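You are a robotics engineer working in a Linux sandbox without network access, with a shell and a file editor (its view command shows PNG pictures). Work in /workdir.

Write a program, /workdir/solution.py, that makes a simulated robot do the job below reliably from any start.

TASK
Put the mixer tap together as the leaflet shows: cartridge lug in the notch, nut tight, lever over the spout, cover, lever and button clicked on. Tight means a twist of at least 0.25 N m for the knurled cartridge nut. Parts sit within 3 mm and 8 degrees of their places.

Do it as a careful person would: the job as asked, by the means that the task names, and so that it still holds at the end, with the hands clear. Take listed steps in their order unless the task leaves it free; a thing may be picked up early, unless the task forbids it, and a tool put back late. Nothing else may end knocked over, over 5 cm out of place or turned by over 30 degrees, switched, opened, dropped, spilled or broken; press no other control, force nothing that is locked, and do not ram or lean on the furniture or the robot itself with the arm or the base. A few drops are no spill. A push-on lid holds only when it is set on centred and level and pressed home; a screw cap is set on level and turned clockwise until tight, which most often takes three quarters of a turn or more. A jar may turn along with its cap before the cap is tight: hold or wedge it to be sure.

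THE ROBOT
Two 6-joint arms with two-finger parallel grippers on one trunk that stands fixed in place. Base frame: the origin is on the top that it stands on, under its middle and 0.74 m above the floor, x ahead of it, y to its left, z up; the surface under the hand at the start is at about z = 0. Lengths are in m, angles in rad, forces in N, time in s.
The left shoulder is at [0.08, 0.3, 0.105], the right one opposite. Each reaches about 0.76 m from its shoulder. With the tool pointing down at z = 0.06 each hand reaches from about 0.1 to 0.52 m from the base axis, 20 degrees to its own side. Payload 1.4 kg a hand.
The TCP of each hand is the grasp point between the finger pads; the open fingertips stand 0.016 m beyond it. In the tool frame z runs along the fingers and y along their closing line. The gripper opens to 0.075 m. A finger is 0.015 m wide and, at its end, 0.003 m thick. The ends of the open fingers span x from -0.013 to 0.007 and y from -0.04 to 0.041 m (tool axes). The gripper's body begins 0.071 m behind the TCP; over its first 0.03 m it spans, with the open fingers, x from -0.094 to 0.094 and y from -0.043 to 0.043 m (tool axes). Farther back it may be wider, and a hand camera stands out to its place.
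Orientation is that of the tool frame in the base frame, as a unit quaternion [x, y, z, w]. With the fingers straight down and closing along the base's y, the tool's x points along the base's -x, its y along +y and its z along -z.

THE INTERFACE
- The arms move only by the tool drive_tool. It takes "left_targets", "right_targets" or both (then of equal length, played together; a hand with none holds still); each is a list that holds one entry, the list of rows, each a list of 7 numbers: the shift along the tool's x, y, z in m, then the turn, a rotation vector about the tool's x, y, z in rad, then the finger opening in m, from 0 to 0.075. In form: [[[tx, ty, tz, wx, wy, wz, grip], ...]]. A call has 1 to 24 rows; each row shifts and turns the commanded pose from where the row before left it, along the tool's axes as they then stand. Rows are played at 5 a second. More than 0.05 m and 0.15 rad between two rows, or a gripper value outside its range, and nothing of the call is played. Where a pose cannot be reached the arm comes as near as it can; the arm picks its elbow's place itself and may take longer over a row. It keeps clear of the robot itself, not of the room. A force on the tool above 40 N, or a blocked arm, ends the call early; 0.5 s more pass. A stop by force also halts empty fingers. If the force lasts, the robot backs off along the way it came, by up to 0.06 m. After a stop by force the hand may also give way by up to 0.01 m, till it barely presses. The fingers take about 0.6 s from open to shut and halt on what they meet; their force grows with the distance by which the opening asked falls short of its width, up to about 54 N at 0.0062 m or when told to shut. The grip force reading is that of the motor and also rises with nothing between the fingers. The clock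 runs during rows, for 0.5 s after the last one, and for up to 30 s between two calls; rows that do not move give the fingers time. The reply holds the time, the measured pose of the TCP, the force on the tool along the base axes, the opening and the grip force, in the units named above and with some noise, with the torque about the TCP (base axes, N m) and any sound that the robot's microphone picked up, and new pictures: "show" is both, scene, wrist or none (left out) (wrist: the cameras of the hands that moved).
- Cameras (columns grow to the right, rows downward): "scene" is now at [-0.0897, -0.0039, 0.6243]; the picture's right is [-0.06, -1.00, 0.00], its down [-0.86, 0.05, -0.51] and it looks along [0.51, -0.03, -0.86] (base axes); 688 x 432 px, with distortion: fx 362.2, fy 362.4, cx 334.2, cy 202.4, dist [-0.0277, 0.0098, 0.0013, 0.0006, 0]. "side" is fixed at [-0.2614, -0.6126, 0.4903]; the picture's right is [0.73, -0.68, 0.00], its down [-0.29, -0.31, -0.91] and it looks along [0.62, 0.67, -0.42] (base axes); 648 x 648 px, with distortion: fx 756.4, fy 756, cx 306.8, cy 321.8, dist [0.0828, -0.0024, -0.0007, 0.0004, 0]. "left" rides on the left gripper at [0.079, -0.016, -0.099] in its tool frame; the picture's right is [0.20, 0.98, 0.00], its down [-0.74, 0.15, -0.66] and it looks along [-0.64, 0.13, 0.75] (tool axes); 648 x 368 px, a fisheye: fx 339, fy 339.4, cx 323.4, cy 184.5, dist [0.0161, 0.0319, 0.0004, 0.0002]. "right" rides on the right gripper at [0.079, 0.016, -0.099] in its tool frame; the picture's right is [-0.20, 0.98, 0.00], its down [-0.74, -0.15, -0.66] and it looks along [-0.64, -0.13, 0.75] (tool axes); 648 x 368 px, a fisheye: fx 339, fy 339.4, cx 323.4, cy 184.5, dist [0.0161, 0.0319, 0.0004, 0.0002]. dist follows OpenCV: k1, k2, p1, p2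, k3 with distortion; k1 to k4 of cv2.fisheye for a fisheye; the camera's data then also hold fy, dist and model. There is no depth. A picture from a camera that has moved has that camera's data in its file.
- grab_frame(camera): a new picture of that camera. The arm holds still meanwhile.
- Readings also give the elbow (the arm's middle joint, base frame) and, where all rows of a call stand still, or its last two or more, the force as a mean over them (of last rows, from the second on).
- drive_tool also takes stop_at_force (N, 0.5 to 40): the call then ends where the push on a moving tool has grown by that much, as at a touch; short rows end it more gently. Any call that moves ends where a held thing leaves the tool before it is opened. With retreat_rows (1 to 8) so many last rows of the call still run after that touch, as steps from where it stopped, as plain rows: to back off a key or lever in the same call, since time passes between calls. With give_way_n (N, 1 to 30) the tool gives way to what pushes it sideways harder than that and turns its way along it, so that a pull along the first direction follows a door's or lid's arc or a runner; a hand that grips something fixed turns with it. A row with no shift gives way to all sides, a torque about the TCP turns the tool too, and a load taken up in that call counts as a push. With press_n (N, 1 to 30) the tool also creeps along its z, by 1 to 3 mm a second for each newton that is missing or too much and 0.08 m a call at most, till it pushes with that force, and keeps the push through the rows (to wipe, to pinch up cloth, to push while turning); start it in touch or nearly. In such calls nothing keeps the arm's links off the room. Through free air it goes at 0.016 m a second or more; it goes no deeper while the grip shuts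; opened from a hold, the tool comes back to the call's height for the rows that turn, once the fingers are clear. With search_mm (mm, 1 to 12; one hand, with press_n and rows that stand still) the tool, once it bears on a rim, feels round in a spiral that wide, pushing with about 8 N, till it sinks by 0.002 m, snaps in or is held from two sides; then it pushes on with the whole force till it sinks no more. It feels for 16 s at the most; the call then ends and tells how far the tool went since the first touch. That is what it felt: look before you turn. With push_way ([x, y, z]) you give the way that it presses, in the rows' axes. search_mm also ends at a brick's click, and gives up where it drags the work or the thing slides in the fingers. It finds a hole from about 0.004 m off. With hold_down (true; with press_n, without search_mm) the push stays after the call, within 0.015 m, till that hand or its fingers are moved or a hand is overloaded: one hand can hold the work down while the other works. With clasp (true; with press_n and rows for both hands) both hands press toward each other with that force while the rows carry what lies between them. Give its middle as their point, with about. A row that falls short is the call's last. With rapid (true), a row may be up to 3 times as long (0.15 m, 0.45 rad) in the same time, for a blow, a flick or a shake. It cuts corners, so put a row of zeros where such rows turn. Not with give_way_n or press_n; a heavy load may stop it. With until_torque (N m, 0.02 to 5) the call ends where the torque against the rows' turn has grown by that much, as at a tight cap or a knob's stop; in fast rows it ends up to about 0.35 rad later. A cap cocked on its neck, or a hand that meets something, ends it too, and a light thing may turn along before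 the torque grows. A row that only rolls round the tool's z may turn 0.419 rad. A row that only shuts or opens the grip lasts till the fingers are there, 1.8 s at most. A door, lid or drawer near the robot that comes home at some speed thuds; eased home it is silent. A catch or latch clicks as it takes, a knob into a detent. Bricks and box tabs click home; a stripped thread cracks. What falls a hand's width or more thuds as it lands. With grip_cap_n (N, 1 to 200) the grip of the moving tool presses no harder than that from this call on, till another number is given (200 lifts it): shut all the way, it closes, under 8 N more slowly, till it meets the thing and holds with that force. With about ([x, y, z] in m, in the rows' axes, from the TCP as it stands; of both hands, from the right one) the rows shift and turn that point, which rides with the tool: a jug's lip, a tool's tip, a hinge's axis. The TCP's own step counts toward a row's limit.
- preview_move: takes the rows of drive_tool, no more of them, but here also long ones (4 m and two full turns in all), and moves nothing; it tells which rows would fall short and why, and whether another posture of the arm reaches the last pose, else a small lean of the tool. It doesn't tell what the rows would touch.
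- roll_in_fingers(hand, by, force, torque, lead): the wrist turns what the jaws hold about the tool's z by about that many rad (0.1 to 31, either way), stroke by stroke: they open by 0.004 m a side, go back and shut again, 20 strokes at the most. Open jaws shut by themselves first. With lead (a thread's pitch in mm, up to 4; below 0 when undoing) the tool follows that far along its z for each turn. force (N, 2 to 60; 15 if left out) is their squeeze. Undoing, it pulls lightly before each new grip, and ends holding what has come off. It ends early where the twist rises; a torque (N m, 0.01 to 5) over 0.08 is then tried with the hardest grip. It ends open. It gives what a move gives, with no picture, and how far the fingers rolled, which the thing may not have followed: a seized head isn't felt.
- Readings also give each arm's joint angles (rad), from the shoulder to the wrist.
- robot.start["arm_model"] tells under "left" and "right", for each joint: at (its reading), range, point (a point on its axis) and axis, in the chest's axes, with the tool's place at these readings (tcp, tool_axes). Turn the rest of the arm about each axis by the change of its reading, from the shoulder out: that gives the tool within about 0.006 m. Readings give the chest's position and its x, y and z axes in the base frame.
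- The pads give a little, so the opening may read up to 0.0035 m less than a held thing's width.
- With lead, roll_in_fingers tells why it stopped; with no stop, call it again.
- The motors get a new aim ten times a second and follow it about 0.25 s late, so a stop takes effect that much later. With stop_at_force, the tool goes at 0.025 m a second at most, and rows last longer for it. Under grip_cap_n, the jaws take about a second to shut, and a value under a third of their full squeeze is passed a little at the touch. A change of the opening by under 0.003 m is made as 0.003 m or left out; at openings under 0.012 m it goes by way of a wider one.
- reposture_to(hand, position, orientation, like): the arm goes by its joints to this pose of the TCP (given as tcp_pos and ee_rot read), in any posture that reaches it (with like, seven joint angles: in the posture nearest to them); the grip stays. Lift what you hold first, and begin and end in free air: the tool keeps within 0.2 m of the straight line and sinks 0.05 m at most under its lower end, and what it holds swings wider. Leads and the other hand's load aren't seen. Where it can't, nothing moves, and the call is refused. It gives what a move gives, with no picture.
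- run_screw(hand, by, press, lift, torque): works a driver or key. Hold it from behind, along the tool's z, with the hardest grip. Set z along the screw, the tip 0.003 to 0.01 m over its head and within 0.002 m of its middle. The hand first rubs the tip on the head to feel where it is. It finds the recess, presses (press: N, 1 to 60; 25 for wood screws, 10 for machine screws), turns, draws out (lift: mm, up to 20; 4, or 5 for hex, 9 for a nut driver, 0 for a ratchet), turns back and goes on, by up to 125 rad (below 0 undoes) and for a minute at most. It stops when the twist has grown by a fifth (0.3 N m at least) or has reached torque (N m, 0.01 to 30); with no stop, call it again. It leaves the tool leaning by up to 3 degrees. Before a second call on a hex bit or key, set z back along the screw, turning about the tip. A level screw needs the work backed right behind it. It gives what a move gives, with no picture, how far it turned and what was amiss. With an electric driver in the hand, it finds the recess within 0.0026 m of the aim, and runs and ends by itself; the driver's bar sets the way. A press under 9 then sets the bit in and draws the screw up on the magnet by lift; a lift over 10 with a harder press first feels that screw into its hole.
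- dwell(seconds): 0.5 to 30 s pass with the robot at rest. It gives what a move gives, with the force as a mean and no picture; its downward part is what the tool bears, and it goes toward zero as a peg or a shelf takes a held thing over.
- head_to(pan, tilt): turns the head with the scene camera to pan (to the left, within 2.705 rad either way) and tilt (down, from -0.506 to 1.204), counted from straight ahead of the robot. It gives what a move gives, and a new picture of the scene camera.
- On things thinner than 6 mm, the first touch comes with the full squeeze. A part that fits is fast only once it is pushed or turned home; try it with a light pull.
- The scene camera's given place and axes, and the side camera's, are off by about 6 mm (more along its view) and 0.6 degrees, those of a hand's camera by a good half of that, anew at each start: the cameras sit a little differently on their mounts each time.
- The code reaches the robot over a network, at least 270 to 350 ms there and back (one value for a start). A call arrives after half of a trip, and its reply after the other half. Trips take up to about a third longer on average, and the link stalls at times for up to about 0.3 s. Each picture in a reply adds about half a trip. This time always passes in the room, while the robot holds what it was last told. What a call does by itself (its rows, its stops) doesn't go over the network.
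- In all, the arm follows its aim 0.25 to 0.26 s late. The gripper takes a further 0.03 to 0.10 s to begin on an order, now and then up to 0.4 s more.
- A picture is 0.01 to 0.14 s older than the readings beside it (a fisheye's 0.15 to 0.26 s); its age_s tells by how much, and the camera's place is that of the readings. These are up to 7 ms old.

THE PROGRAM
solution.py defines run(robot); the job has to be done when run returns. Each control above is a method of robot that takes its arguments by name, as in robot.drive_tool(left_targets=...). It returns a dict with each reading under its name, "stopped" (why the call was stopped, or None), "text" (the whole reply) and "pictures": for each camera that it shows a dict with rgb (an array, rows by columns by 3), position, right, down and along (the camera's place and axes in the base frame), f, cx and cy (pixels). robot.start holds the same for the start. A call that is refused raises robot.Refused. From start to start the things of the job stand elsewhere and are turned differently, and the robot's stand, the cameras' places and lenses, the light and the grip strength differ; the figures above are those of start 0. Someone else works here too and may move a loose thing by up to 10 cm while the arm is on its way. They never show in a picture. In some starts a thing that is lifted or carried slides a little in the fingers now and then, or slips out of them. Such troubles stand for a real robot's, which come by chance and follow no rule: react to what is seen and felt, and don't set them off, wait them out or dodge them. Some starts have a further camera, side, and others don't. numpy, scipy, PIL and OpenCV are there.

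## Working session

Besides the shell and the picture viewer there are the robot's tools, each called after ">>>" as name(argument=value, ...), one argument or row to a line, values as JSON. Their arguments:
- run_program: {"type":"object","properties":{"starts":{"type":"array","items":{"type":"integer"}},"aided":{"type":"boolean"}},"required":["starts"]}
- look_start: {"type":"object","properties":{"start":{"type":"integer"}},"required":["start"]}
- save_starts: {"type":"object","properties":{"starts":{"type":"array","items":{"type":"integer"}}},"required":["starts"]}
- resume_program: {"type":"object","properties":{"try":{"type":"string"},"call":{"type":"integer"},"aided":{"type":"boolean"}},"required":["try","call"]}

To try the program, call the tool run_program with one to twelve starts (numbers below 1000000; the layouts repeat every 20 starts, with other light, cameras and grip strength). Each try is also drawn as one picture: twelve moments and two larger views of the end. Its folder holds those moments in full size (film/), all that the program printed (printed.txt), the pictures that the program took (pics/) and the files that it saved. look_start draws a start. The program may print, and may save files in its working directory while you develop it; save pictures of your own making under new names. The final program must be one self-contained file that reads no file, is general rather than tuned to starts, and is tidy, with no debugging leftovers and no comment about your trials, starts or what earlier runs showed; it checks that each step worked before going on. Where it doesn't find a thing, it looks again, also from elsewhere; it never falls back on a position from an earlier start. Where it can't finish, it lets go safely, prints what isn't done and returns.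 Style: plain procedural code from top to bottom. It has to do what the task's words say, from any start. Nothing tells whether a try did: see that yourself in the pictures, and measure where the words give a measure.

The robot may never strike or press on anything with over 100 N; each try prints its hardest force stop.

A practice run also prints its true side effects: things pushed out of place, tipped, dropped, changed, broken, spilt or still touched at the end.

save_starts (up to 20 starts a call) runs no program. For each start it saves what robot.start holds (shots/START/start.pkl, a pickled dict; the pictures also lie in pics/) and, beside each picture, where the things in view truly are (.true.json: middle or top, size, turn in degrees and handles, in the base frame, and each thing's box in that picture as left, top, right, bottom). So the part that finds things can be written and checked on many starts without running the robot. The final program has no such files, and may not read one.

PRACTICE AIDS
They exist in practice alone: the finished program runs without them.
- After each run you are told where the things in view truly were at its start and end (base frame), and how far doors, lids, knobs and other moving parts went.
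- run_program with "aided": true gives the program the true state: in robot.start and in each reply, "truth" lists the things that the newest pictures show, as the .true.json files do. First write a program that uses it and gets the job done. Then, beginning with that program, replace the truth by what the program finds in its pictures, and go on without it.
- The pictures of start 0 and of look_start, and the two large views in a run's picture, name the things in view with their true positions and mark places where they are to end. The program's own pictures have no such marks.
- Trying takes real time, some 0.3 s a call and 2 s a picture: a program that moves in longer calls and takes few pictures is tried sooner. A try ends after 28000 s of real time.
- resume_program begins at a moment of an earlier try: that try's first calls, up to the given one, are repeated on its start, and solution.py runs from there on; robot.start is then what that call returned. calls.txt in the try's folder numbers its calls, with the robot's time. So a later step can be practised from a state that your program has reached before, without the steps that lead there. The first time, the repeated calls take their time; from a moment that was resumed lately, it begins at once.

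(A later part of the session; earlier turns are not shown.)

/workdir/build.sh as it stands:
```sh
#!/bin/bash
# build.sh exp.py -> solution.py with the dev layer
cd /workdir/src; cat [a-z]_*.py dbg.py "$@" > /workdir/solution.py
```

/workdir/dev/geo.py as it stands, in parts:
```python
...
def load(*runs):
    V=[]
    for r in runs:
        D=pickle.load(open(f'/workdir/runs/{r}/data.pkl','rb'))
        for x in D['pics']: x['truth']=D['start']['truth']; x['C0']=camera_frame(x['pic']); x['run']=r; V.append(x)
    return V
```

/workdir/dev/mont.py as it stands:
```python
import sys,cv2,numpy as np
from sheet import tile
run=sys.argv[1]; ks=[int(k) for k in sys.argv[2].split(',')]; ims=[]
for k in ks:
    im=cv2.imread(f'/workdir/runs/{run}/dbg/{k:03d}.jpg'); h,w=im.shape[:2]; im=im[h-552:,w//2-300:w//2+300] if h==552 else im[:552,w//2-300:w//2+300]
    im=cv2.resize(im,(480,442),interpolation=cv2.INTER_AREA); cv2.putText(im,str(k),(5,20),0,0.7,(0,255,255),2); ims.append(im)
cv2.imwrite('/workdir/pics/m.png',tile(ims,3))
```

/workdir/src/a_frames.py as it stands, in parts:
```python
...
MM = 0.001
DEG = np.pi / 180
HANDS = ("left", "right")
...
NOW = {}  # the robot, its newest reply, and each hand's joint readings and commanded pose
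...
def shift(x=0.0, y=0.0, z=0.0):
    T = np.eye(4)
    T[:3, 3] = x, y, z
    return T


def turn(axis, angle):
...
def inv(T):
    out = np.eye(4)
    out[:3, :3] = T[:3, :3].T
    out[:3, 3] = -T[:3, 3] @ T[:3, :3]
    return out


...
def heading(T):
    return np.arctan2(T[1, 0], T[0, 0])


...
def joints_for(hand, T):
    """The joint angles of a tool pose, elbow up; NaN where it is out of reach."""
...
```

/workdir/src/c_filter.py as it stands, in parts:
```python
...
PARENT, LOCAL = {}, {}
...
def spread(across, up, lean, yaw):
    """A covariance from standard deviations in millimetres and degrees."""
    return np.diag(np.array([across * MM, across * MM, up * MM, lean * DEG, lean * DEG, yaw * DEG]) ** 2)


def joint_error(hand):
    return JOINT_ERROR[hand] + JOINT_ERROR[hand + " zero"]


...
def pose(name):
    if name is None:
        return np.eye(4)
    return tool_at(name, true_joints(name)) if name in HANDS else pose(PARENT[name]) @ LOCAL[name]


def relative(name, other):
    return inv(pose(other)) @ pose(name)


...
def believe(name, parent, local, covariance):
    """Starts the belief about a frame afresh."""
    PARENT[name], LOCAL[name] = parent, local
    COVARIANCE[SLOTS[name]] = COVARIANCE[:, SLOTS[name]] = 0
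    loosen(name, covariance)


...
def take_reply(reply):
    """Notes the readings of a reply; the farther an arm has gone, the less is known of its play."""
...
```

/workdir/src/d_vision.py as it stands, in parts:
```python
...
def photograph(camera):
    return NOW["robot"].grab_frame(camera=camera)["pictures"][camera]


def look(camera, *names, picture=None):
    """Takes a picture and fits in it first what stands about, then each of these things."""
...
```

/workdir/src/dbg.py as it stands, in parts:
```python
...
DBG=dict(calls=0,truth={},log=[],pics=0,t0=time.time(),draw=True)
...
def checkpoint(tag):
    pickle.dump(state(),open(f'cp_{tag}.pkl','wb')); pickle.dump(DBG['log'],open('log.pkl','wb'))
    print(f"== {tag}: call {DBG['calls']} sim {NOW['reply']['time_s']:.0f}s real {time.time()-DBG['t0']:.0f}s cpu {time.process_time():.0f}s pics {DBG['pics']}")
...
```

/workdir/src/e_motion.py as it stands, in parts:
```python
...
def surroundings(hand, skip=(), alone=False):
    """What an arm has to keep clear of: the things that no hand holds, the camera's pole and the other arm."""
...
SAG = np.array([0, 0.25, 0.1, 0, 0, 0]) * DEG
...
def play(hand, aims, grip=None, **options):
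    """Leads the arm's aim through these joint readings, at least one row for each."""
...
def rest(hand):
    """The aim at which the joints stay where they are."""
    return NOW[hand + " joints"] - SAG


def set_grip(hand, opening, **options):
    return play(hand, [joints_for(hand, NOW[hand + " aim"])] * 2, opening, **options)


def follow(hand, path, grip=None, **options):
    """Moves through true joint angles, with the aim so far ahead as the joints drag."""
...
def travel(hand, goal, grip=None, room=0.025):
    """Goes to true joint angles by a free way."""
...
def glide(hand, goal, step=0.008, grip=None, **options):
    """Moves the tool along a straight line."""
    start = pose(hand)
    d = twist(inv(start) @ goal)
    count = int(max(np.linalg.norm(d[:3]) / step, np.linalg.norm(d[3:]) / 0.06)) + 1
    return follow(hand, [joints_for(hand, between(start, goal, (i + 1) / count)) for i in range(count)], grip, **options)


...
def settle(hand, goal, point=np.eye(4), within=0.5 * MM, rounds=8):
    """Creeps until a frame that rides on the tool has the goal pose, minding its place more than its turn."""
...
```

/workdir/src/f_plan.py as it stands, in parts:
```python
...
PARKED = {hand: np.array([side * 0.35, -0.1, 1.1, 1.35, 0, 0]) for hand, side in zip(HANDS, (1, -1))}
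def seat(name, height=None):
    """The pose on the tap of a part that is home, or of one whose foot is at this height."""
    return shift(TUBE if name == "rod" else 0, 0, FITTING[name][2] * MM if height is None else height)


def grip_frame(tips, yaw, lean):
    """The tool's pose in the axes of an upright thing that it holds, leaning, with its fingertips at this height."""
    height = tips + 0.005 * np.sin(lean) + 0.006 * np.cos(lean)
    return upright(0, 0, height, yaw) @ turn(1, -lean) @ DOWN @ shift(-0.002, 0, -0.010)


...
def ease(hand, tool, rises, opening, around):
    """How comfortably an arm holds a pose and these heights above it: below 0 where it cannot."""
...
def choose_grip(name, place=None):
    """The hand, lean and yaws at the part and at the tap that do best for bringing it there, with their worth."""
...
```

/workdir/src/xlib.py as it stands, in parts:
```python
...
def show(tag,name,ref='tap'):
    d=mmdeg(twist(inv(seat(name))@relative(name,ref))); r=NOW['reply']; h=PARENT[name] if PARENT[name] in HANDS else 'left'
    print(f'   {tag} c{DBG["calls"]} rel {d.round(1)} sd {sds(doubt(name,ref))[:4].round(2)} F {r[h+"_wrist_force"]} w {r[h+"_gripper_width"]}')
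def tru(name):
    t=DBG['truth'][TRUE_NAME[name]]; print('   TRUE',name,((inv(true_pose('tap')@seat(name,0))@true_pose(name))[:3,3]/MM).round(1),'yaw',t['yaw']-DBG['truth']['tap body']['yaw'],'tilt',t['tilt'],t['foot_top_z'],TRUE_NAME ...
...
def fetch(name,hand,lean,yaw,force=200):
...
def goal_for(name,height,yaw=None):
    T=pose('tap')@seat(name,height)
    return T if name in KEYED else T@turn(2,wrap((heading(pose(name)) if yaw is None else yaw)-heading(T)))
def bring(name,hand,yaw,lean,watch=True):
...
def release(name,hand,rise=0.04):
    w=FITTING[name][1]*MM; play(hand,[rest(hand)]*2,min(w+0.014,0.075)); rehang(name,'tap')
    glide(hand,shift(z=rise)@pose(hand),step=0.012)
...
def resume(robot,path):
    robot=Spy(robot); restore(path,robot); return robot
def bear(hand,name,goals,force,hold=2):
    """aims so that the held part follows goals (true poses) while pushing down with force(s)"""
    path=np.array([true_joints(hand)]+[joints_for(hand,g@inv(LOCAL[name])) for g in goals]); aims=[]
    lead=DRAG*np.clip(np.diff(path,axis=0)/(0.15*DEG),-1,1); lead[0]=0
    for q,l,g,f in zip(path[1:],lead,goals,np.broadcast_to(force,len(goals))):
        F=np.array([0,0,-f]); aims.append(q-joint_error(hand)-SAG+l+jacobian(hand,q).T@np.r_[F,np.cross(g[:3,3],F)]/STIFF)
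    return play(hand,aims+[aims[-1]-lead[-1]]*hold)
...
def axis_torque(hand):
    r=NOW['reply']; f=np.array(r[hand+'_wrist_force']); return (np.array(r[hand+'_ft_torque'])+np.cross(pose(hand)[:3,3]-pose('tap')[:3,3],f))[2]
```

View /workdir/pics/m.png

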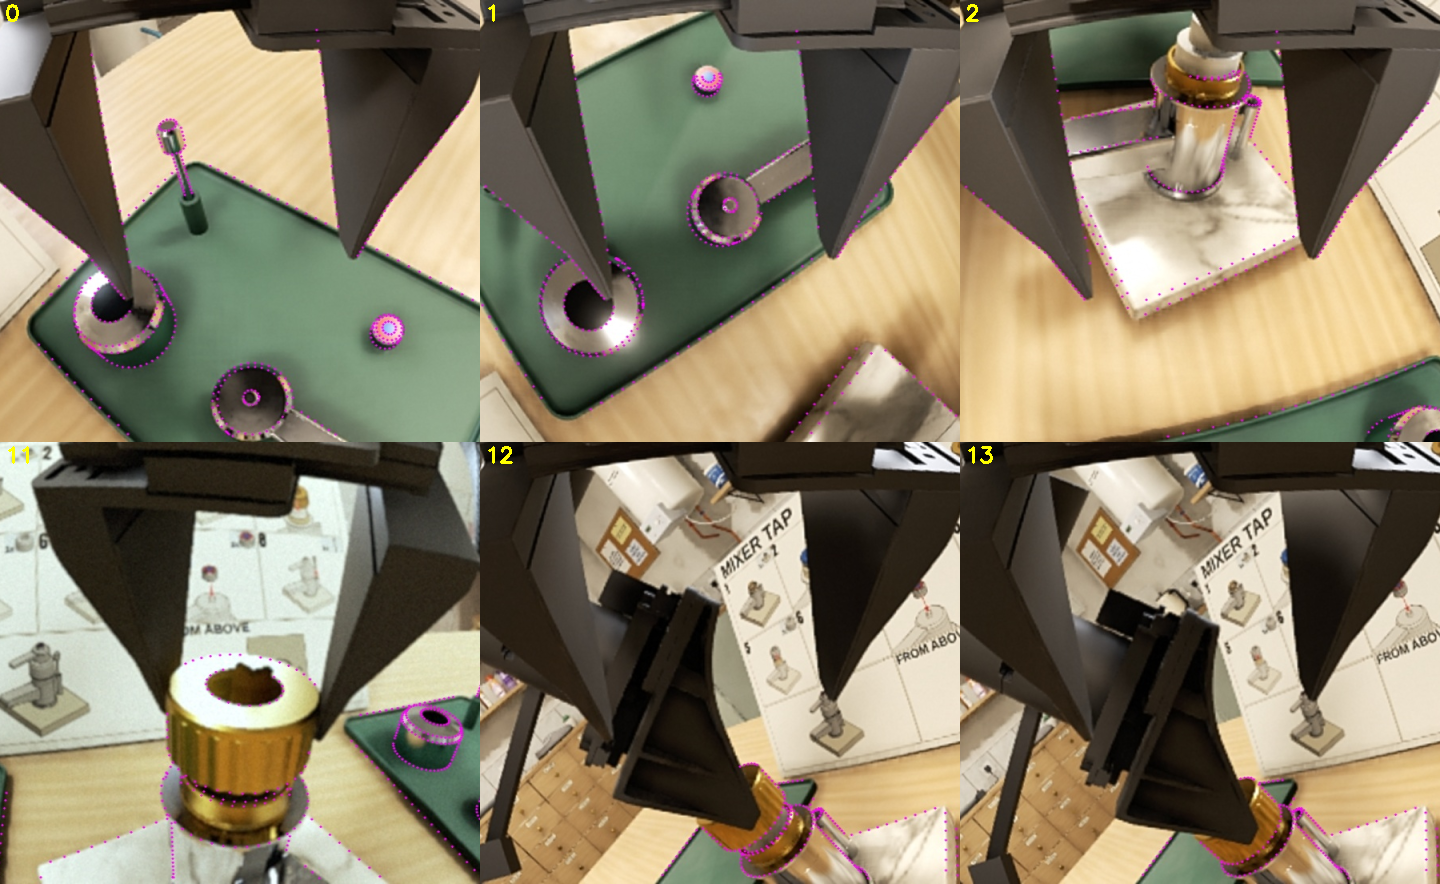

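```bash
cd /workdir/src && cat > x5.py <<'EOF'
def run(robot):
    robot=resume(robot,'/workdir/runs/011_start2/cp_nut_on.pkl'); name,hand,lean='nut','left',25*DEG
    travel('right',PARKED['right'])
    around=surroundings(hand,skip=('nut','cartridge')); yaws=np.arange(-150,151,5)*DEG; axis=pose('tap')[:3,3]
    tool=lambda yaw,z:shift(*axis)@shift(z=z)@grip_frame(0.008,yaw,lean)
    ok=[y for y in yaws if ease(hand,tool(y,0.104),(0,),0.065,around)>0.1]; print(np.array(ok)/DEG); hi,lo=max(ok),min(ok); hi=min(hi,20*DEG); lo=max(lo,-100*DEG)
    yaw=heading(pose(hand)@inv(grip_frame(0,0,lean))); z=0.108
    for stroke in range(6):
        while yaw>lo+5*DEG:
            new=max(lo,yaw-30*DEG); 
            r=bear(hand,name,[tool(y,z)@LOCAL[name] for y in np.linspace(yaw,new,7)[1:]],5,hold=1); yaw=new
            got=heading(pose(hand)@inv(grip_frame(0,0,lean))); z=relative(name,'tap')[2,3]
            print(f'  s{stroke} c{DBG["calls"]} yaw {yaw/DEG:.0f} lag {(got-yaw)/DEG:.1f} torque {axis_torque(hand):.2f} F {r[hand+"_wrist_force"]} rel {relative(name,"tap")[:3,3]/MM} w {NOW[hand+" opening"]} {r[hand+"_grasp_force"]}')
        play(hand,[rest(hand)]*2,0.064); photograph('scene'); tru(name); checkpoint(f's{stroke}')
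        follow(hand,[joints_for(hand,tool(y,z)) for y in np.linspace(lo,hi,20)]); yaw=hi
        settle(hand,tool(hi,z),within=1.2*MM,rounds=2); set_grip(hand,0,grip_cap_n=16)
EOF
../build.sh xlib.py x5.py
```

```text
(no output)
```

>>> resume_program(
  try="011_start2",
  call=171,
  aided=true,
)

```text
start 2: the program ran to its end; ended at 385 s after 57 calls; force stops 0; side effects: mx nut is still touched; picture: runs/012_start2/film.png
truly, at the start (base frame, m): tap body middle [0.286, -0.004, 0.056], turned -74.0 degrees; seal plate middle [0.235, 0.185, 0.011], turned -90.0 degrees; tap cartridge middle [0.31, 0.253, 0.034], turned -180.0 degrees; waste rod middle [0.41, -0.305, 0.053], turned -90.0 degrees; knurled cartridge nut middle [0.4, 0.19, 0.017], turned -90.0 degrees; dome cover middle [0.395, -0.22, 0.024], turned -90.0 degrees; tap lever middle [0.267, -0.225, 0.021], turned -90.0 degrees; lever button middle [0.26, -0.305, 0.011], turned -90.0 degrees; green lever tray middle [0.32, -0.26, 0.02], turned -90.0 degrees; green cartridge tray middle [0.32, 0.22, 0.006], turned -90.0 degrees; mixer tap leaflet middle [0.572, -0.006, 0.133], turned -90.0 degrees; blue bulb tray middle [0.52, -0.524, -0.184], turned -90.0 degrees
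truly, at the end (base frame, m): tap body middle [0.286, -0.004, 0.056], turned -74.0 degrees; tap cartridge middle [0.311, 0.002, 0.125], turned -72.0 degrees; waste rod middle [0.41, -0.305, 0.053], turned -90.0 degrees; knurled cartridge nut middle [0.309, 0.002, 0.117], turned 33.0 degrees; dome cover middle [0.395, -0.22, 0.024], turned -90.0 degrees; tap lever middle [0.267, -0.225, 0.021], turned -90.0 degrees; lever button middle [0.26, -0.305, 0.011], turned -90.0 degrees; green cartridge tray middle [0.32, 0.22, 0.006], turned -90.0 degrees; mixer tap leaflet middle [0.572, -0.006, 0.133], turned -90.0 degrees; green lever tray middle [0.32, -0.26, 0.02], turned -90.0 degrees
3 16.3
  s1 c184 yaw -70 lag 0.8 torque 0.10 F [-0.5, -0.9, 0.7] rel [ -0.58   5.32 106.09] w 0.0503 16.6
  s1 c185 yaw -100 lag 0.4 torque 0.09 F [-3.6, 0.4, 0.8] rel [  1.83   4.64 104.75] w 0.05 15.3
   TRUE nut [  0.5   0.6 107. ] yaw 223.0 tilt 0 [0.107, 0.132] True tap [0.286, -0.004, 0.056] -74.0
== s1: call 187 sim 295s real 215s cpu 1s pics 0
  s2 c191 yaw -10 lag 1.1 torque 0.07 F [-0.1, -1.4, 5.7] rel [ -1.94   1.57 104.99] w 0.0503 16.8
  s2 c192 yaw -40 lag 0.8 torque 0.09 F [0.4, -0.5, 5.1] rel [ -1.59   3.22 104.83] w 0.0503 16.6
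  s2 c193 yaw -70 lag 1.0 torque 0.09 F [-0.5, -0.3, 2.2] rel [ -0.3    3.95 104.45] w 0.0503 16.5
  s2 c194 yaw -100 lag 0.8 torque 0.06 F [-0.2, -0.7, 0.7] rel [  1.23   3.72 103.64] w 0.0503 16.4
   TRUE nut [  0.5   0.6 107. ] yaw 104.0 tilt 0 [0.107, 0.131] True tap [0.286, -0.004, 0.056] -74.0
== s2: call 196 sim 314s real 250s cpu 1s pics 0
  s3 c201 yaw -10 lag 1.5 torque 0.08 F [0.6, -0.6, 3.4] rel [ -1.66   1.5  102.54] w 0.0503 15.9
  s3 c202 yaw -40 lag 0.8 torque 0.09 F [0.4, -0.9, 5.3] rel [ -1.22   3.   102.3 ] w 0.0503 15.7
  s3 c203 yaw -70 lag 1.0 torque 0.08 F [0.2, 0.4, 1.1] rel [ -0.27   3.99 101.67] w 0.0503 16.6
  s3 c204 yaw -100 lag 1.0 torque 0.09 F [-1.3, 0.2, 2.1] rel [  1.49   3.41 100.7 ] w 0.0503 16.7
   TRUE nut [  0.5   0.6 106. ] yaw -16.0 tilt 0 [0.106, 0.131] True tap [0.286, -0.004, 0.056] -74.0
== s3: call 206 sim 335s real 284s cpu 1s pics 0
  s4 c211 yaw -10 lag 1.0 torque 0.10 F [0.1, -1.2, 3.8] rel [ -1.78   1.78 101.49] w 0.0503 9.6
  s4 c212 yaw -40 lag 1.3 torque 0.09 F [1.8, -1.1, 3.5] rel [ -1.2    3.58 101.01] w 0.05 15.7
  s4 c213 yaw -70 lag 1.1 torque 0.06 F [-0.3, 0.4, 0.9] rel [ -0.3    4.31 100.46] w 0.05 16.2
  s4 c214 yaw -100 lag 1.0 torque 0.10 F [-1.4, 0.0, 1.8] rel [ 1.52  3.64 99.09] w 0.05 15.7
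   TRUE nut [  0.5   0.6 106. ] yaw 225.0 tilt 0 [0.106, 0.13] True tap [0.286, -0.004, 0.056] -74.0
== s4: call 216 sim 356s real 322s cpu 1s pics 0
  s5 c220 yaw -10 lag 1.4 torque 0.09 F [-0.1, -1.6, 3.7] rel [-1.59  1.62 98.44] w 0.05 16.6
  s5 c221 yaw -40 lag 1.3 torque 0.07 F [1.9, -1.8, 2.4] rel [-0.98  3.16 98.34] w 0.05 16.5
  s5 c222 yaw -70 lag 1.1 torque 0.05 F [-0.4, 0.0, 1.9] rel [-0.14  4.09 97.74] w 0.05 16.0
  s5 c223 yaw -100 lag 0.9 torque 0.06 F [0.4, 0.9, 1.6] rel [ 1.24  3.55 96.46] w 0.05 16.0
   TRUE nut [  0.5   0.6 105. ] yaw 107.0 tilt 0 [0.105, 0.13] True tap [0.286, -0.004, 0.056] -74.0
== s5: call 225 sim 376s real 356s cpu 1s pics 0
```

```bash
cd /workdir/src && cat > x5.py <<'EOF'
def run(robot):
    robot=resume(robot,'/workdir/runs/012_start2/cp_s5.pkl'); name,hand,lean='nut','left',25*DEG
    around=surroundings(hand,skip=('nut','cartridge')); yaws=np.arange(-150,151,5)*DEG; axis=pose('tap')[:3,3]
    tool=lambda yaw,z:shift(*axis)@shift(z=z)@grip_frame(0.008,yaw,lean)
    ok=[y for y in yaws if ease(hand,tool(y,0.104),(0,),0.065,around)>0.1]; print(min(ok)/DEG,max(ok)/DEG); hi,lo=max(ok),min(ok)
    z=0.105; LOCAL['nut']=inv(grip_frame(0.008,0,lean)); tight=0
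    for stroke in range(10):
        n=int((hi-lo)/(7.5*DEG))
        follow(hand,[joints_for(hand,tool(y,z)) for y in np.linspace(lo,hi,n)])
        if stroke%3==0: believe('nut','tap',seat('nut',z),spread(0.5,2,0.5,1)); look(hand,'nut'); show('seen','nut'); PARENT['nut']=hand; LOCAL['nut']=inv(grip_frame(0.008,0,lean))
        settle(hand,tool(hi,z),within=1.5*MM,rounds=1); set_grip(hand,0,grip_cap_n=16)
        for a,b in ((hi,(hi+lo)/2),((hi+lo)/2,lo)):
            r=bear(hand,name,[tool(y,z)@LOCAL[name] for y in np.linspace(a,b,n//2+1)[1:]],1.5,hold=0); yaw=b
            got=heading(pose(hand)@inv(grip_frame(0,0,lean)))
            print(f'  s{stroke} c{DBG["calls"]} yaw {yaw/DEG:.0f} lag {(got-yaw)/DEG:.1f} torque {axis_torque(hand):.2f} F {r[hand+"_wrist_force"]} rel {relative(name,"tap")[:3,3]/MM} w {NOW[hand+" opening"]} {r[hand+"_grasp_force"]}')
        tight+=axis_torque(hand)>0.3
        play(hand,[rest(hand)],0.064); photograph('scene'); tru(name); z-=0.0015*(hi-lo)/2/np.pi
        if tight>=2: break
    believe('nut','tap',seat('nut',z),spread(0.5,2,0.5,1)); glide(hand,shift(z=0.07)@pose(hand),0.015); look(hand,'nut'); show('seen','nut'); checkpoint('tight')
EOF
../build.sh xlib.py x5.py
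```

```text
(no output)
```

>>> resume_program(
  try="012_start2",
  call=225,
  aided=true,
)

```text
start 2: the program ran to its end; ended at 572 s after 86 calls; force stops 0; side effects: none; picture: runs/013_start2/film.png
truly, at the start (base frame, m): tap body middle [0.286, -0.004, 0.056], turned -74.0 degrees; seal plate middle [0.235, 0.185, 0.011], turned -90.0 degrees; tap cartridge middle [0.31, 0.253, 0.034], turned -180.0 degrees; waste rod middle [0.41, -0.305, 0.053], turned -90.0 degrees; knurled cartridge nut middle [0.4, 0.19, 0.017], turned -90.0 degrees; dome cover middle [0.395, -0.22, 0.024], turned -90.0 degrees; tap lever middle [0.267, -0.225, 0.021], turned -90.0 degrees; lever button middle [0.26, -0.305, 0.011], turned -90.0 degrees; green lever tray middle [0.32, -0.26, 0.02], turned -90.0 degrees; green cartridge tray middle [0.32, 0.22, 0.006], turned -90.0 degrees; mixer tap leaflet middle [0.572, -0.006, 0.133], turned -90.0 degrees; blue bulb tray middle [0.52, -0.524, -0.184], turned -90.0 degrees
truly, at the end (base frame, m): tap body middle [0.286, -0.004, 0.056], turned -74.0 degrees; tap cartridge middle [0.31, 0.002, 0.125], turned -72.0 degrees; waste rod middle [0.41, -0.305, 0.053], turned -90.0 degrees; knurled cartridge nut middle [0.309, 0.002, 0.116], turned -24.0 degrees; dome cover middle [0.395, -0.22, 0.024], turned -90.0 degrees; tap lever middle [0.267, -0.225, 0.021], turned -90.0 degrees; lever button middle [0.26, -0.305, 0.011], turned -90.0 degrees; mixer tap leaflet middle [0.572, -0.006, 0.133], turned -90.0 degrees; green lever tray middle [0.32, -0.26, 0.02], turned -90.0 degrees; green cartridge tray middle [0.32, 0.22, 0.006], turned -90.0 degrees
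.6 104. ] yaw 54.0 tilt 0 [0.104, 0.128] True tap [0.286, -0.004, 0.056] -74.0
  s4 c264 yaw -50 lag 3.5 torque 0.40 F [0.5, -2.7, 1.7] rel [-0.99  3.01 99.78] w 0.0503 16.7
  s4 c265 yaw -135 lag 0.3 torque 0.13 F [-2.6, 1.9, -0.1] rel [-0.83 -2.06 99.61] w 0.05 16.4
   TRUE nut [  0.5   0.6 104. ] yaw 53.0 tilt 0 [0.104, 0.128] True tap [0.286, -0.004, 0.056] -74.0
  s5 c272 yaw -50 lag 3.1 torque 0.50 F [1.6, -3.5, 1.5] rel [ 0.4   0.59 98.65] w 0.0503 15.1
  s5 c273 yaw -135 lag 2.0 torque 0.10 F [-3.8, 1.7, 0.0] rel [-0.13 -1.83 99.16] w 0.0503 15.6
   TRUE nut [  0.5   0.6 104. ] yaw 52.0 tilt 0 [0.104, 0.128] True tap [0.286, -0.004, 0.056] -74.0
  pic 2 c278 left: tap 0.64|left tr 0.83|nut 0.80 err [ 0.9  0.5 -1. ] yaw -52 tilt 0.1/0
   seen c278 rel [ 0.   0.2  1.9 -0.1  0.1  0. ] sd [0.37 0.3  0.46 0.38] F [-0.6, 1.5, -1.3] w 0.064
  s6 c281 yaw -50 lag 3.1 torque 0.39 F [1.6, -1.8, 1.8] rel [-1.14  3.73 99.75] w 0.0503 14.7
  s6 c282 yaw -135 lag 2.3 torque 0.17 F [-3.6, 2.5, -0.6] rel [-0.46 -1.75 99.19] w 0.0503 16.6
   TRUE nut [  0.5   0.6 104. ] yaw 52.0 tilt 0 [0.104, 0.128] True tap [0.286, -0.004, 0.056] -74.0
  s7 c289 yaw -50 lag 3.5 torque 0.44 F [1.2, -2.9, 1.9] rel [ 0.77  0.05 98.27] w 0.0503 13.0
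  s7 c290 yaw -135 lag 1.3 torque 0.18 F [-2.7, 2.6, -0.2] rel [ 0.05 -1.94 98.  ] w 0.0503 14.7
   TRUE nut [  0.5   0.6 104. ] yaw 51.0 tilt 0 [0.104, 0.128] True tap [0.286, -0.004, 0.056] -74.0
  s8 c297 yaw -50 lag 3.1 torque 0.34 F [2.1, -3.8, 1.4] rel [ 0.18  0.93 97.62] w 0.05 12.8
  s8 c298 yaw -135 lag 1.9 torque 0.21 F [-1.7, 2.5, -0.4] rel [-0.04 -1.25 97.26] w 0.0503 14.6
   TRUE nut [  0.5   0.6 104. ] yaw 51.0 tilt 0 [0.104, 0.128] True tap [0.286, -0.004, 0.056] -74.0
  pic 3 c303 left: tap 0.66|left tr 0.81|nut 0.77 err [ 0.9  0.6 -0.9] yaw -51 tilt 0.2/0
   seen c303 rel [ 0.   0.1  2.  -0.1  0.2  0. ] sd [0.37 0.3  0.44 0.37] F [0.1, 0.3, -0.3] w 0.064
  s9 c306 yaw -50 lag 2.9 torque 0.33 F [1.3, -3.1, 1.8] rel [-1.05  2.57 97.69] w 0.05 12.4
  s9 c307 yaw -135 lag 1.8 torque 0.09 F [-4.4, 2.5, 0.4] rel [ 0.41 -0.7  97.45] w 0.0503 14.5
   TRUE nut [  0.5   0.6 104. ] yaw 50.0 tilt 0 [0.104, 0.128] True tap [0.286, -0.004, 0.056] -74.0
  pic 4 c311 left: tap 0.68|right t 0.84|cover 0.77|lever 0.66|button 0.60|rod 0.69|nut 0.78 err [ 0.8  0.8 -2.1] yaw -50 tilt 0.1/0
   seen c311 rel [ 0.1 -0.1  0.8  0.1  0.  -0. ] sd [0.44 0.35 0.69 0.47] F [-2.4, 1.9, -3.0] w 0.0644
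== tight: call 311 sim 572s real 529s cpu 2s pics 5
```

```bash
cd /workdir; head -20 runs/013_start2/printed.txt | cut -c1-130; sed -n 226,245p runs/013_start2/calls.txt | tr '\n' ';'
```

```text
-135.0 35.0
  pic 0 c228 left: tap 0.63|left tr 0.84|nut 0.78 err [ 0.8  0.6 -0.1] yaw -107 tilt 0.1/0
   seen c228 rel [ 0.2  0.1  3.8 -0.1  0.   0. ] sd [0.37 0.3  0.47 0.37] F [-0.6, 1.7, -1.5] w 0.064
  s0 c231 yaw -50 lag 1.8 torque 0.08 F [0.7, -2.2, 3.7] rel [  0.01   1.02 106.45] w 0.0496 11.9
  s0 c232 yaw -135 lag 1.5 torque 0.07 F [-1.4, 1.8, 0.4] rel [  0.42  -0.93 103.2 ] w 0.05 12.9
   TRUE nut [  0.5   0.6 105. ] yaw -61.0 tilt 0 [0.105, 0.129] True tap [0.286, -0.004, 0.056] -74.0
  s1 c239 yaw -50 lag 2.0 torque 0.08 F [1.6, -2.7, 1.2] rel [ -0.48   2.14 105.62] w 0.0503 17.0
  s1 c240 yaw -135 lag 1.6 torque 0.11 F [-2.3, 1.2, 0.2] rel [  1.45  -0.21 102.82] w 0.0503 16.5
   TRUE nut [  0.5   0.6 104. ] yaw 129.0 tilt 0 [0.104, 0.128] True tap [0.286, -0.004, 0.056] -74.0
  s2 c247 yaw -50 lag 3.4 torque 0.35 F [0.4, -1.9, 3.4] rel [  0.09   2.   105.38] w 0.0503 18.1
  s2 c248 yaw -135 lag 1.0 torque 0.30 F [-2.7, 2.1, -0.5] rel [ -0.57  -1.89 102.49] w 0.05 11.9
   TRUE nut [  0.5   0.6 104. ] yaw 55.0 tilt 0 [0.104, 0.128] True tap [0.286, -0.004, 0.056] -74.0
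  pic 1 c253 left: tap 0.63|left tr 0.84|nut 0.77 err [ 0.9  0.6 -0.9] yaw -55 tilt 0.1/0
   seen c253 rel [ 0.1  0.1  2.1 -0.   0.1  0. ] sd [0.37 0.3  0.46 0.38] F [0.2, 0.1, -0.4] w 0.064
  s3 c256 yaw -50 lag 3.3 torque 0.40 F [1.1, -3.3, 2.8] rel [ -1.25   3.85 101.4 ] w 0.0503 16.6
  s3 c257 yaw -135 lag 2.2 torque 0.14 F [-2.4, 1.9, -0.7] rel [ -0.39  -1.77 100.43] w 0.0503 16.2
   TRUE nut [  0.5   0.6 104. ] yaw 54.0 tilt 0 [0.104, 0.128] True tap [0.286, -0.004, 0.056] -74.0
  s4 c264 yaw -50 lag 3.5 torque 0.40 F [0.5, -2.7, 1.7] rel [-0.99  3.01 99.78] w 0.0503 16.7
  s4 c265 yaw -135 lag 0.3 torque 0.13 F [-2.6, 1.9, -0.1] rel [-0.83 -2.06 99.61] w 0.05 16.4
   TRUE nut [  0.5   0.6 104. ] yaw 53.0 tilt 0 [0.104, 0.128] True tap [0.286, -0.004, 0.056] -74.0
226 381.6 s drive_tool;227 383.7 s drive_tool;228 384.0 s grab_frame;229 385.5 s drive_tool;230 387.7 s drive_tool;231 391.0 s drive_tool;232 394.2 s drive_tool;233 395.7 s drive_tool;234 396.1 s grab_frame;235 401.8 s drive_tool;236 403.1 s drive_tool;237 404.3 s drive_tool;238 406.6 s drive_tool;239 409.8 s drive_tool;240 413.0 s drive_tool;241 414.6 s drive_tool;242 414.9 s grab_frame;243 420.7 s drive_tool;244 421.9 s drive_tool;245 423.2 s drive_tool;
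```

```bash
cd /workdir
cd src && cat >> xlib.py <<'EOF'
def resume_at(robot,run,tag,call):
    robot=resume(robot,f'/workdir/runs/{run}/cp_{tag}.pkl'); l=[l for l in pickle.load(open(f'/workdir/runs/{run}/log.pkl','rb')) if l['call']<=call and l['n']!='grab_frame'][-1]
    for h in HANDS:
        NOW[h+' aim']=l['aim'][h]; NOW.pop(h+' joints')
        if h+'_targets' in l['k']: NOW[h+' grip']=l['k'][h+'_targets'][0][-1][6]
    take_reply(l['r']); DBG['calls']=call; return robot
EOF
cat > x6.py <<'EOF'
def run(robot):
    robot=resume_at(robot,'013_start2','tight',306); hand='left'
    play(hand,[rest(hand)]*2,0.064); T=pose(hand); glide(hand,shift(z=0.005)@T); set_grip(hand,0,grip_cap_n=200); T=pose(hand); axis=shift(*pose('tap')[:3,3])
    for a in (2,4,6,8,10,13,16,20,25,30):
        r=play(hand,[joints_for(hand,axis@turn(2,-a*DEG)@inv(axis)@T)-joint_error(hand)-SAG]*2); photograph('scene')
        print(a,f'turned {heading(pose(hand)@inv(T))/DEG:.1f} torque {axis_torque(hand):.2f}',r['left_wrist_force'],r['left_grasp_force'],DBG['truth']['knurled cartridge nut']['yaw'],DBG['truth']['tap body']['yaw'],DBG['truth']['tap body']['centre'])
EOF
../build.sh xlib.py x6.py
```

```text
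(no output)
```

>>> resume_program(
  try="013_start2",
  call=306,
  aided=true,
)

```text
start 2: the program ran to its end; ended at 586 s after 23 calls; force stops 0; side effects: mx nut is still touched; picture: runs/014_start2/film.png
truly, at the start (base frame, m): tap body middle [0.286, -0.004, 0.056], turned -74.0 degrees; seal plate middle [0.235, 0.185, 0.011], turned -90.0 degrees; tap cartridge middle [0.31, 0.253, 0.034], turned -180.0 degrees; waste rod middle [0.41, -0.305, 0.053], turned -90.0 degrees; knurled cartridge nut middle [0.4, 0.19, 0.017], turned -90.0 degrees; dome cover middle [0.395, -0.22, 0.024], turned -90.0 degrees; tap lever middle [0.267, -0.225, 0.021], turned -90.0 degrees; lever button middle [0.26, -0.305, 0.011], turned -90.0 degrees; green lever tray middle [0.32, -0.26, 0.02], turned -90.0 degrees; green cartridge tray middle [0.32, 0.22, 0.006], turned -90.0 degrees; mixer tap leaflet middle [0.572, -0.006, 0.133], turned -90.0 degrees; blue bulb tray middle [0.52, -0.524, -0.184], turned -90.0 degrees
truly, at the end (base frame, m): tap body middle [0.283, 0.005, 0.056], turned -86.0 degrees; tap cartridge middle [0.308, 0.006, 0.125], turned -84.0 degrees; waste rod middle [0.41, -0.305, 0.053], turned -90.0 degrees; knurled cartridge nut middle [0.307, 0.006, 0.116], turned -44.0 degrees; dome cover middle [0.395, -0.22, 0.024], turned -90.0 degrees; tap lever middle [0.267, -0.225, 0.021], turned -90.0 degrees; lever button middle [0.26, -0.305, 0.011], turned -90.0 degrees; green cartridge tray middle [0.32, 0.22, 0.006], turned -90.0 degrees; mixer tap leaflet middle [0.572, -0.006, 0.133], turned -90.0 degrees; green lever tray middle [0.32, -0.26, 0.02], turned -90.0 degrees
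2 turned -0.3 torque 0.24 [0.4, -0.1, -0.9] 56.3 -23.0 -74.0 [0.286, -0.004, 0.056]
4 turned -0.3 torque 0.51 [-1.4, -0.6, -0.4] 56.1 -24.0 -74.0 [0.286, -0.004, 0.056]
6 turned -0.6 torque 0.83 [-2.6, -1.2, -0.1] 56.0 -24.0 -74.0 [0.286, -0.004, 0.056]
8 turned -2.0 torque 0.90 [-1.0, -0.8, -1.2] 56.0 -25.0 -74.0 [0.286, -0.004, 0.056]
10 turned -3.4 torque 1.03 [-2.1, -1.5, 0.6] 56.1 -27.0 -74.0 [0.286, -0.004, 0.056]
13 turned -5.6 torque 1.19 [-2.7, -0.6, 0.1] 56.3 -29.0 -74.0 [0.286, -0.004, 0.056]
16 turned -8.5 torque 1.22 [-3.7, -2.0, -0.6] 55.9 -31.0 -76.0 [0.285, -0.003, 0.056]
20 turned -13.1 torque 1.13 [-2.3, 0.1, 0.7] 55.5 -35.0 -79.0 [0.284, -0.001, 0.056]
25 turned -18.0 torque 1.14 [-2.8, 0.5, -0.1] 55.8 -40.0 -83.0 [0.283, 0.002, 0.056]
30 turned -22.9 torque 1.19 [-4.2, 0.1, -0.1] 56.3 -43.0 -86.0 [0.283, 0.005, 0.056]
```

```bash
cd /workdir && ls src runs | tr '\n' ' '
cd src && cat > x7.py <<'EOF'
def push_test(name,hand,z,forces):
    for f in forces:
        r=bear(hand,name,[goal_for(name,z)]*3,f); show(f'push {f}',name); photograph('scene'); tru(name)
    bear(hand,name,[goal_for(name,relative(name,'tap')[2,3]+0.25*MM*f)]*2,2); show('eased',name)
def run(robot):
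    robot=resume_at(robot,'013_start2','tight',306); hand='left'
    play(hand,[rest(hand)]*2,0.064); glide(hand,shift(z=0.07)@pose(hand),0.015); believe('nut','tap',seat('nut',0.1035),spread(0.3,0.3,0.3,1)); travel('left',PARKED['left'])
    name='cover'; hand,lean,yaw,there=choose_grip(name)[1]; other=HANDS[hand=='left']; print(hand,lean/DEG,yaw/DEG,there/DEG)
    fetch(name,hand,lean,yaw,200); checkpoint('cover_held')
    bring(name,hand,there,lean); tru(name)
    glide(hand,goal_for(name,0.132)@inv(LOCAL[name]),0.005); settle(hand,goal_for(name,0.130),LOCAL[name],rounds=4); look(hand,name); look(other,name); show('low',name); tru(name); checkpoint('cover_over')
    for z in (0.122,0.114,0.106,0.100,0.096):
        glide(hand,goal_for(name,z)@inv(LOCAL[name]),0.003); show(f'z {z}',name)
    look(other,name); tru(name); checkpoint('cover_on')
    push_test(name,hand,relative(name,'tap')[2,3],(8,14,20,26,32)); look(other,name); checkpoint('cover_pushed')
    release(name,hand,0.06); look(hand,name); show('end',name); tru(name); checkpoint('cover_done')
EOF
../build.sh xlib.py x7.py
```

```text
runs: 002_start1 003_start0 004_start0 005_start0 006_start0 007_start0 008_start0 009_start2 010_start2 011_start2 012_start2 013_start2 014_start2  src: a_frames.py b_shapes.py c_filter.py d_vision.py dbg.py e_motion.py f_plan.py x1.py x2.py x3.py x4.py x5.py x6.py xlib.py 
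```

>>> resume_program(
  try="013_start2",
  call=306,
  aided=true,
)

```text
start 2: the program ran to its end; ended at 657 s after 57 calls; force stops 0; side effects: none; picture: runs/015_start2/film.png
truly, at the start (base frame, m): tap body middle [0.286, -0.004, 0.056], turned -74.0 degrees; seal plate middle [0.235, 0.185, 0.011], turned -90.0 degrees; tap cartridge middle [0.31, 0.253, 0.034], turned -180.0 degrees; waste rod middle [0.41, -0.305, 0.053], turned -90.0 degrees; knurled cartridge nut middle [0.4, 0.19, 0.017], turned -90.0 degrees; dome cover middle [0.395, -0.22, 0.024], turned -90.0 degrees; tap lever middle [0.267, -0.225, 0.021], turned -90.0 degrees; lever button middle [0.26, -0.305, 0.011], turned -90.0 degrees; green lever tray middle [0.32, -0.26, 0.02], turned -90.0 degrees; green cartridge tray middle [0.32, 0.22, 0.006], turned -90.0 degrees; mixer tap leaflet middle [0.572, -0.006, 0.133], turned -90.0 degrees; blue bulb tray middle [0.52, -0.524, -0.184], turned -90.0 degrees
truly, at the end (base frame, m): tap body middle [0.286, -0.004, 0.056], turned -74.0 degrees; tap cartridge middle [0.31, 0.002, 0.125], turned -72.0 degrees; waste rod middle [0.41, -0.305, 0.053], turned -90.0 degrees; knurled cartridge nut middle [0.309, 0.002, 0.116], turned -23.0 degrees; dome cover middle [0.302, 0.015, 0.135], turned 47.0 degrees; tap lever middle [0.267, -0.225, 0.021], turned -90.0 degrees; lever button middle [0.26, -0.305, 0.011], turned -90.0 degrees; green cartridge tray middle [0.32, 0.22, 0.006], turned -90.0 degrees; mixer tap leaflet middle [0.572, -0.006, 0.133], turned -90.0 degrees; green lever tray middle [0.32, -0.26, 0.02], turned -90.0 degrees
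 F [-0.1, 0.5, 4.9] w 0.0559
   z 0.114 c344 rel [  1.   -0.5  33.6   1.4   2.  124.4] sd [1.57 1.58 2.12 0.43] F [-0.6, -1.5, 5.6] w 0.0559
   z 0.106 c345 rel [ -0.2  -1.2  32.4   1.8   3.  124.3] sd [1.7  1.73 2.32 0.47] F [-1.3, -0.7, 9.6] w 0.0559
   z 0.1 c346 rel [ -0.9  -1.5  32.3   2.4   4.  124.2] sd [1.8  1.84 2.45 0.5 ] F [-2.9, -1.0, 11.0] w 0.0559
   z 0.096 c347 rel [ -1.7  -1.8  32.2   2.7   4.7 124.2] sd [1.88 1.91 2.54 0.52] F [-1.3, -1.9, 14.1] w 0.0559
  pic 10 c348 left: tap 0.70|left tr 0.78|right t 0.84|lever 0.78|rod 0.63|cover 0.41 err [ 8.3 -9.4  6.2] yaw 1 tilt 4.4/2
   TRUE cover [  2.7 -13.6 126. ] yaw 123.0 tilt 2 [0.126, 0.166] True tap [0.286, -0.004, 0.056] -74.0
== cover_on: call 348 sim 638s real 163s cpu 3s pics 11
   push 8 c349 rel [ -2.2  -0.8  34.5   1.2   1.  124.3] sd [2.09 1.91 2.62 0.55] F [-1.6, -2.2, 5.5] w 0.0559
   TRUE cover [  1.5 -14.3 125. ] yaw 123.0 tilt 5 [0.125, 0.168] True tap [0.286, -0.004, 0.056] -74.0
   push 14 c351 rel [ -2.4   0.2  34.    1.3   0.7 124.3] sd [2.11 1.92 2.63 0.55] F [-1.7, -1.7, 12.0] w 0.0559
   TRUE cover [  1.5 -14.3 125. ] yaw 123.0 tilt 5 [0.125, 0.168] True tap [0.286, -0.004, 0.056] -74.0
   push 20 c353 rel [ -2.1   0.8  33.7   1.5   0.3 124.4] sd [2.14 1.92 2.64 0.55] F [-2.0, -1.6, 17.8] w 0.0559
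   TRUE cover [  1.5 -14.3 125. ] yaw 123.0 tilt 5 [0.125, 0.168] True tap [0.286, -0.004, 0.056] -74.0
   push 26 c355 rel [ -0.8   2.8  28.3   1.1  -1.1 124.6] sd [2.16 1.93 2.65 0.56] F [-2.1, -1.1, 22.1] w 0.0559
   TRUE cover [  1.5 -14.3 125. ] yaw 123.0 tilt 5 [0.125, 0.168] True tap [0.286, -0.004, 0.056] -74.0
   push 32 c357 rel [ -0.7   3.3  27.6   1.3  -1.5 124.6] sd [2.19 1.94 2.65 0.56] F [-2.6, -1.5, 27.2] w 0.0559
   TRUE cover [  1.5 -14.3 125. ] yaw 123.0 tilt 5 [0.125, 0.168] True tap [0.286, -0.004, 0.056] -74.0
   eased c359 rel [ -1.5   0.3  34.9   1.    0.8 124.7] sd [2.27 1.95 2.68 0.56] F [-2.2, -1.7, -0.9] w 0.0559
  pic 11 c360 left: tap 0.70|left tr 0.77|right t 0.84|lever 0.80|rod 0.67|cover 0.43 err [  8.7 -11.5   9.9] yaw 2 tilt 1.1/5
== cover_pushed: call 360 sim 652s real 211s cpu 4s pics 12
  pic 12 c363 right: left tr 0.75|cover 0.46 err [  5.8 -11.   31.9] yaw 4 tilt 0.1/37
   end c363 rel [  2.1  -1.2  30.9   0.1   0.1 125.1] sd [1.94 1.71 2.29 0.48] F [-0.4, 0.2, -0.3] w 0.0751
   TRUE cover [  3.7 -13.9  99. ] yaw 121.0 tilt 37 [0.099, 0.171] True tap [0.286, -0.004, 0.056] -74.0
== cover_done: call 363 sim 656s real 217s cpu 4s pics 13
```

```bash
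cd /workdir; head -26 runs/015_start2/printed.txt | cut -c1-190; cd dev; python3 mont.py 015_start2 1,2,4,5,6,7
```

```text
right 25.0 -70.0 70.0
  pic 0 c311 right: right t 0.81|lever 0.67|button 0.68|rod 0.63|cover 0.78 err [1.3 1.  0.1] yaw 0 tilt 0.1/0
  pic 1 c313 right: right t 0.82|lever 0.73|button 0.65|rod 0.53|cover 0.78 err [1.3 1.1 0.1] yaw -0 tilt 0.1/0
   grasp True [ 0.14 -0.38  0.5   0.05  0.06 -0.23]
   width 0.0562 55.5
  pic 2 c317 right: right t 0.83|lever 0.67|button 0.69|rod 0.71|cover 0.76 err [ 1.5  0.9 -0.3] yaw 0 tilt 0.7/0
   in hand moved [ 0.55 -0.87  1.54 -0.21 -0.38  0.27] sd [0.3  0.38 0.32 0.27 0.28 2.52]
== cover_held: call 317 sim 585s real 34s cpu 1s pics 3
  pic 3 c319 left: tap 0.70|left tr 0.76|right t 0.84|lever 0.76
  pic 4 c322 right: tap 0.12|left tr 0.72|cover 0.76 err [  7.  -13.7   7.5] yaw 1 tilt 0.6/1
   own c322 rel [  1.5   5.   80.5   0.7  -0.1 124.2] sd [0.98 1.14 1.28 0.23] F [0.2, 0.1, -1.0] w 0.0562
  pic 5 c323 left: tap 0.69|left tr 0.78|right t 0.84|lever 0.79|rod 0.69|cover 0.46 err [  7.  -13.7   7.5] yaw 1 tilt 0.6/1
   other c323 rel [  1.5   5.   80.5   0.7  -0.  124.2] sd [0.98 1.14 1.28 0.23] F [0.2, 0.1, -1.0] w 0.0562
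   near c327 rel [  0.9  -1.2  57.9  -0.2   0.4 124.1] sd [2.02 1.66 2.26 0.48] F [1.6, 2.0, 1.4] w 0.0562
  pic 6 c328 right: tap 0.17|left tr 0.66|cover 0.76 err [  6.5 -14.    7.1] yaw 1 tilt 0.1/1
   own c328 rel [  1.7  -0.   57.1  -0.2   0.1 124.2] sd [0.95 1.08 1.24 0.21] F [1.6, 2.0, 1.4] w 0.0562
  pic 7 c329 left: tap 0.70|left tr 0.77|right t 0.84|lever 0.80|rod 0.72|cover 0.27 err [  6.5 -14.    7.1] yaw 1 tilt 0.1/1
   other c329 rel [  1.7  -0.1  57.1  -0.2   0.1 124.2] sd [0.95 1.08 1.24 0.21] F [1.6, 2.0, 1.4] w 0.0562
   settled c335 rel [ -0.1   0.4  55.8   0.   -0.  124.4] sd [1.7  1.44 1.81 0.37] F [1.2, 0.4, 0.5] w 0.0559
   TRUE cover [  2.2 -15.5 148. ] yaw 124.0 tilt 1 [0.148, 0.186] True tap [0.286, -0.004, 0.056] -74.0
  pic 8 c341 right: tap 0.37|left tr 0.75|cover 0.78 err [  5.9 -11.4   6.3] yaw 2 tilt 0.3/1
  pic 9 c342 left: tap 0.69|left tr 0.77|right t 0.84|lever 0.76|rod 0.70|cover 0.35 err [  6.  -11.4   6.3] yaw 2 tilt 0.3/1
   low c342 rel [  2.   -0.8  33.3   0.1  -0.3 124.5] sd [0.91 0.99 1.2  0.19] F [0.0, 1.2, 1.7] w 0.0559
   TRUE cover [  3.7 -13.9 127. ] yaw 123.0 tilt 1 [0.127, 0.165] True tap [0.286, -0.004, 0.056] -74.0
== cover_over: call 342 sim 621s real 112s cpu 3s pics 10
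   z 0.122 c343 rel [  1.1   0.1  33.6   0.8   1.2 124.3] sd [1.37 1.37 1.82 0.36] F [-0.1, 0.5, 4.9] w 0.0559
```

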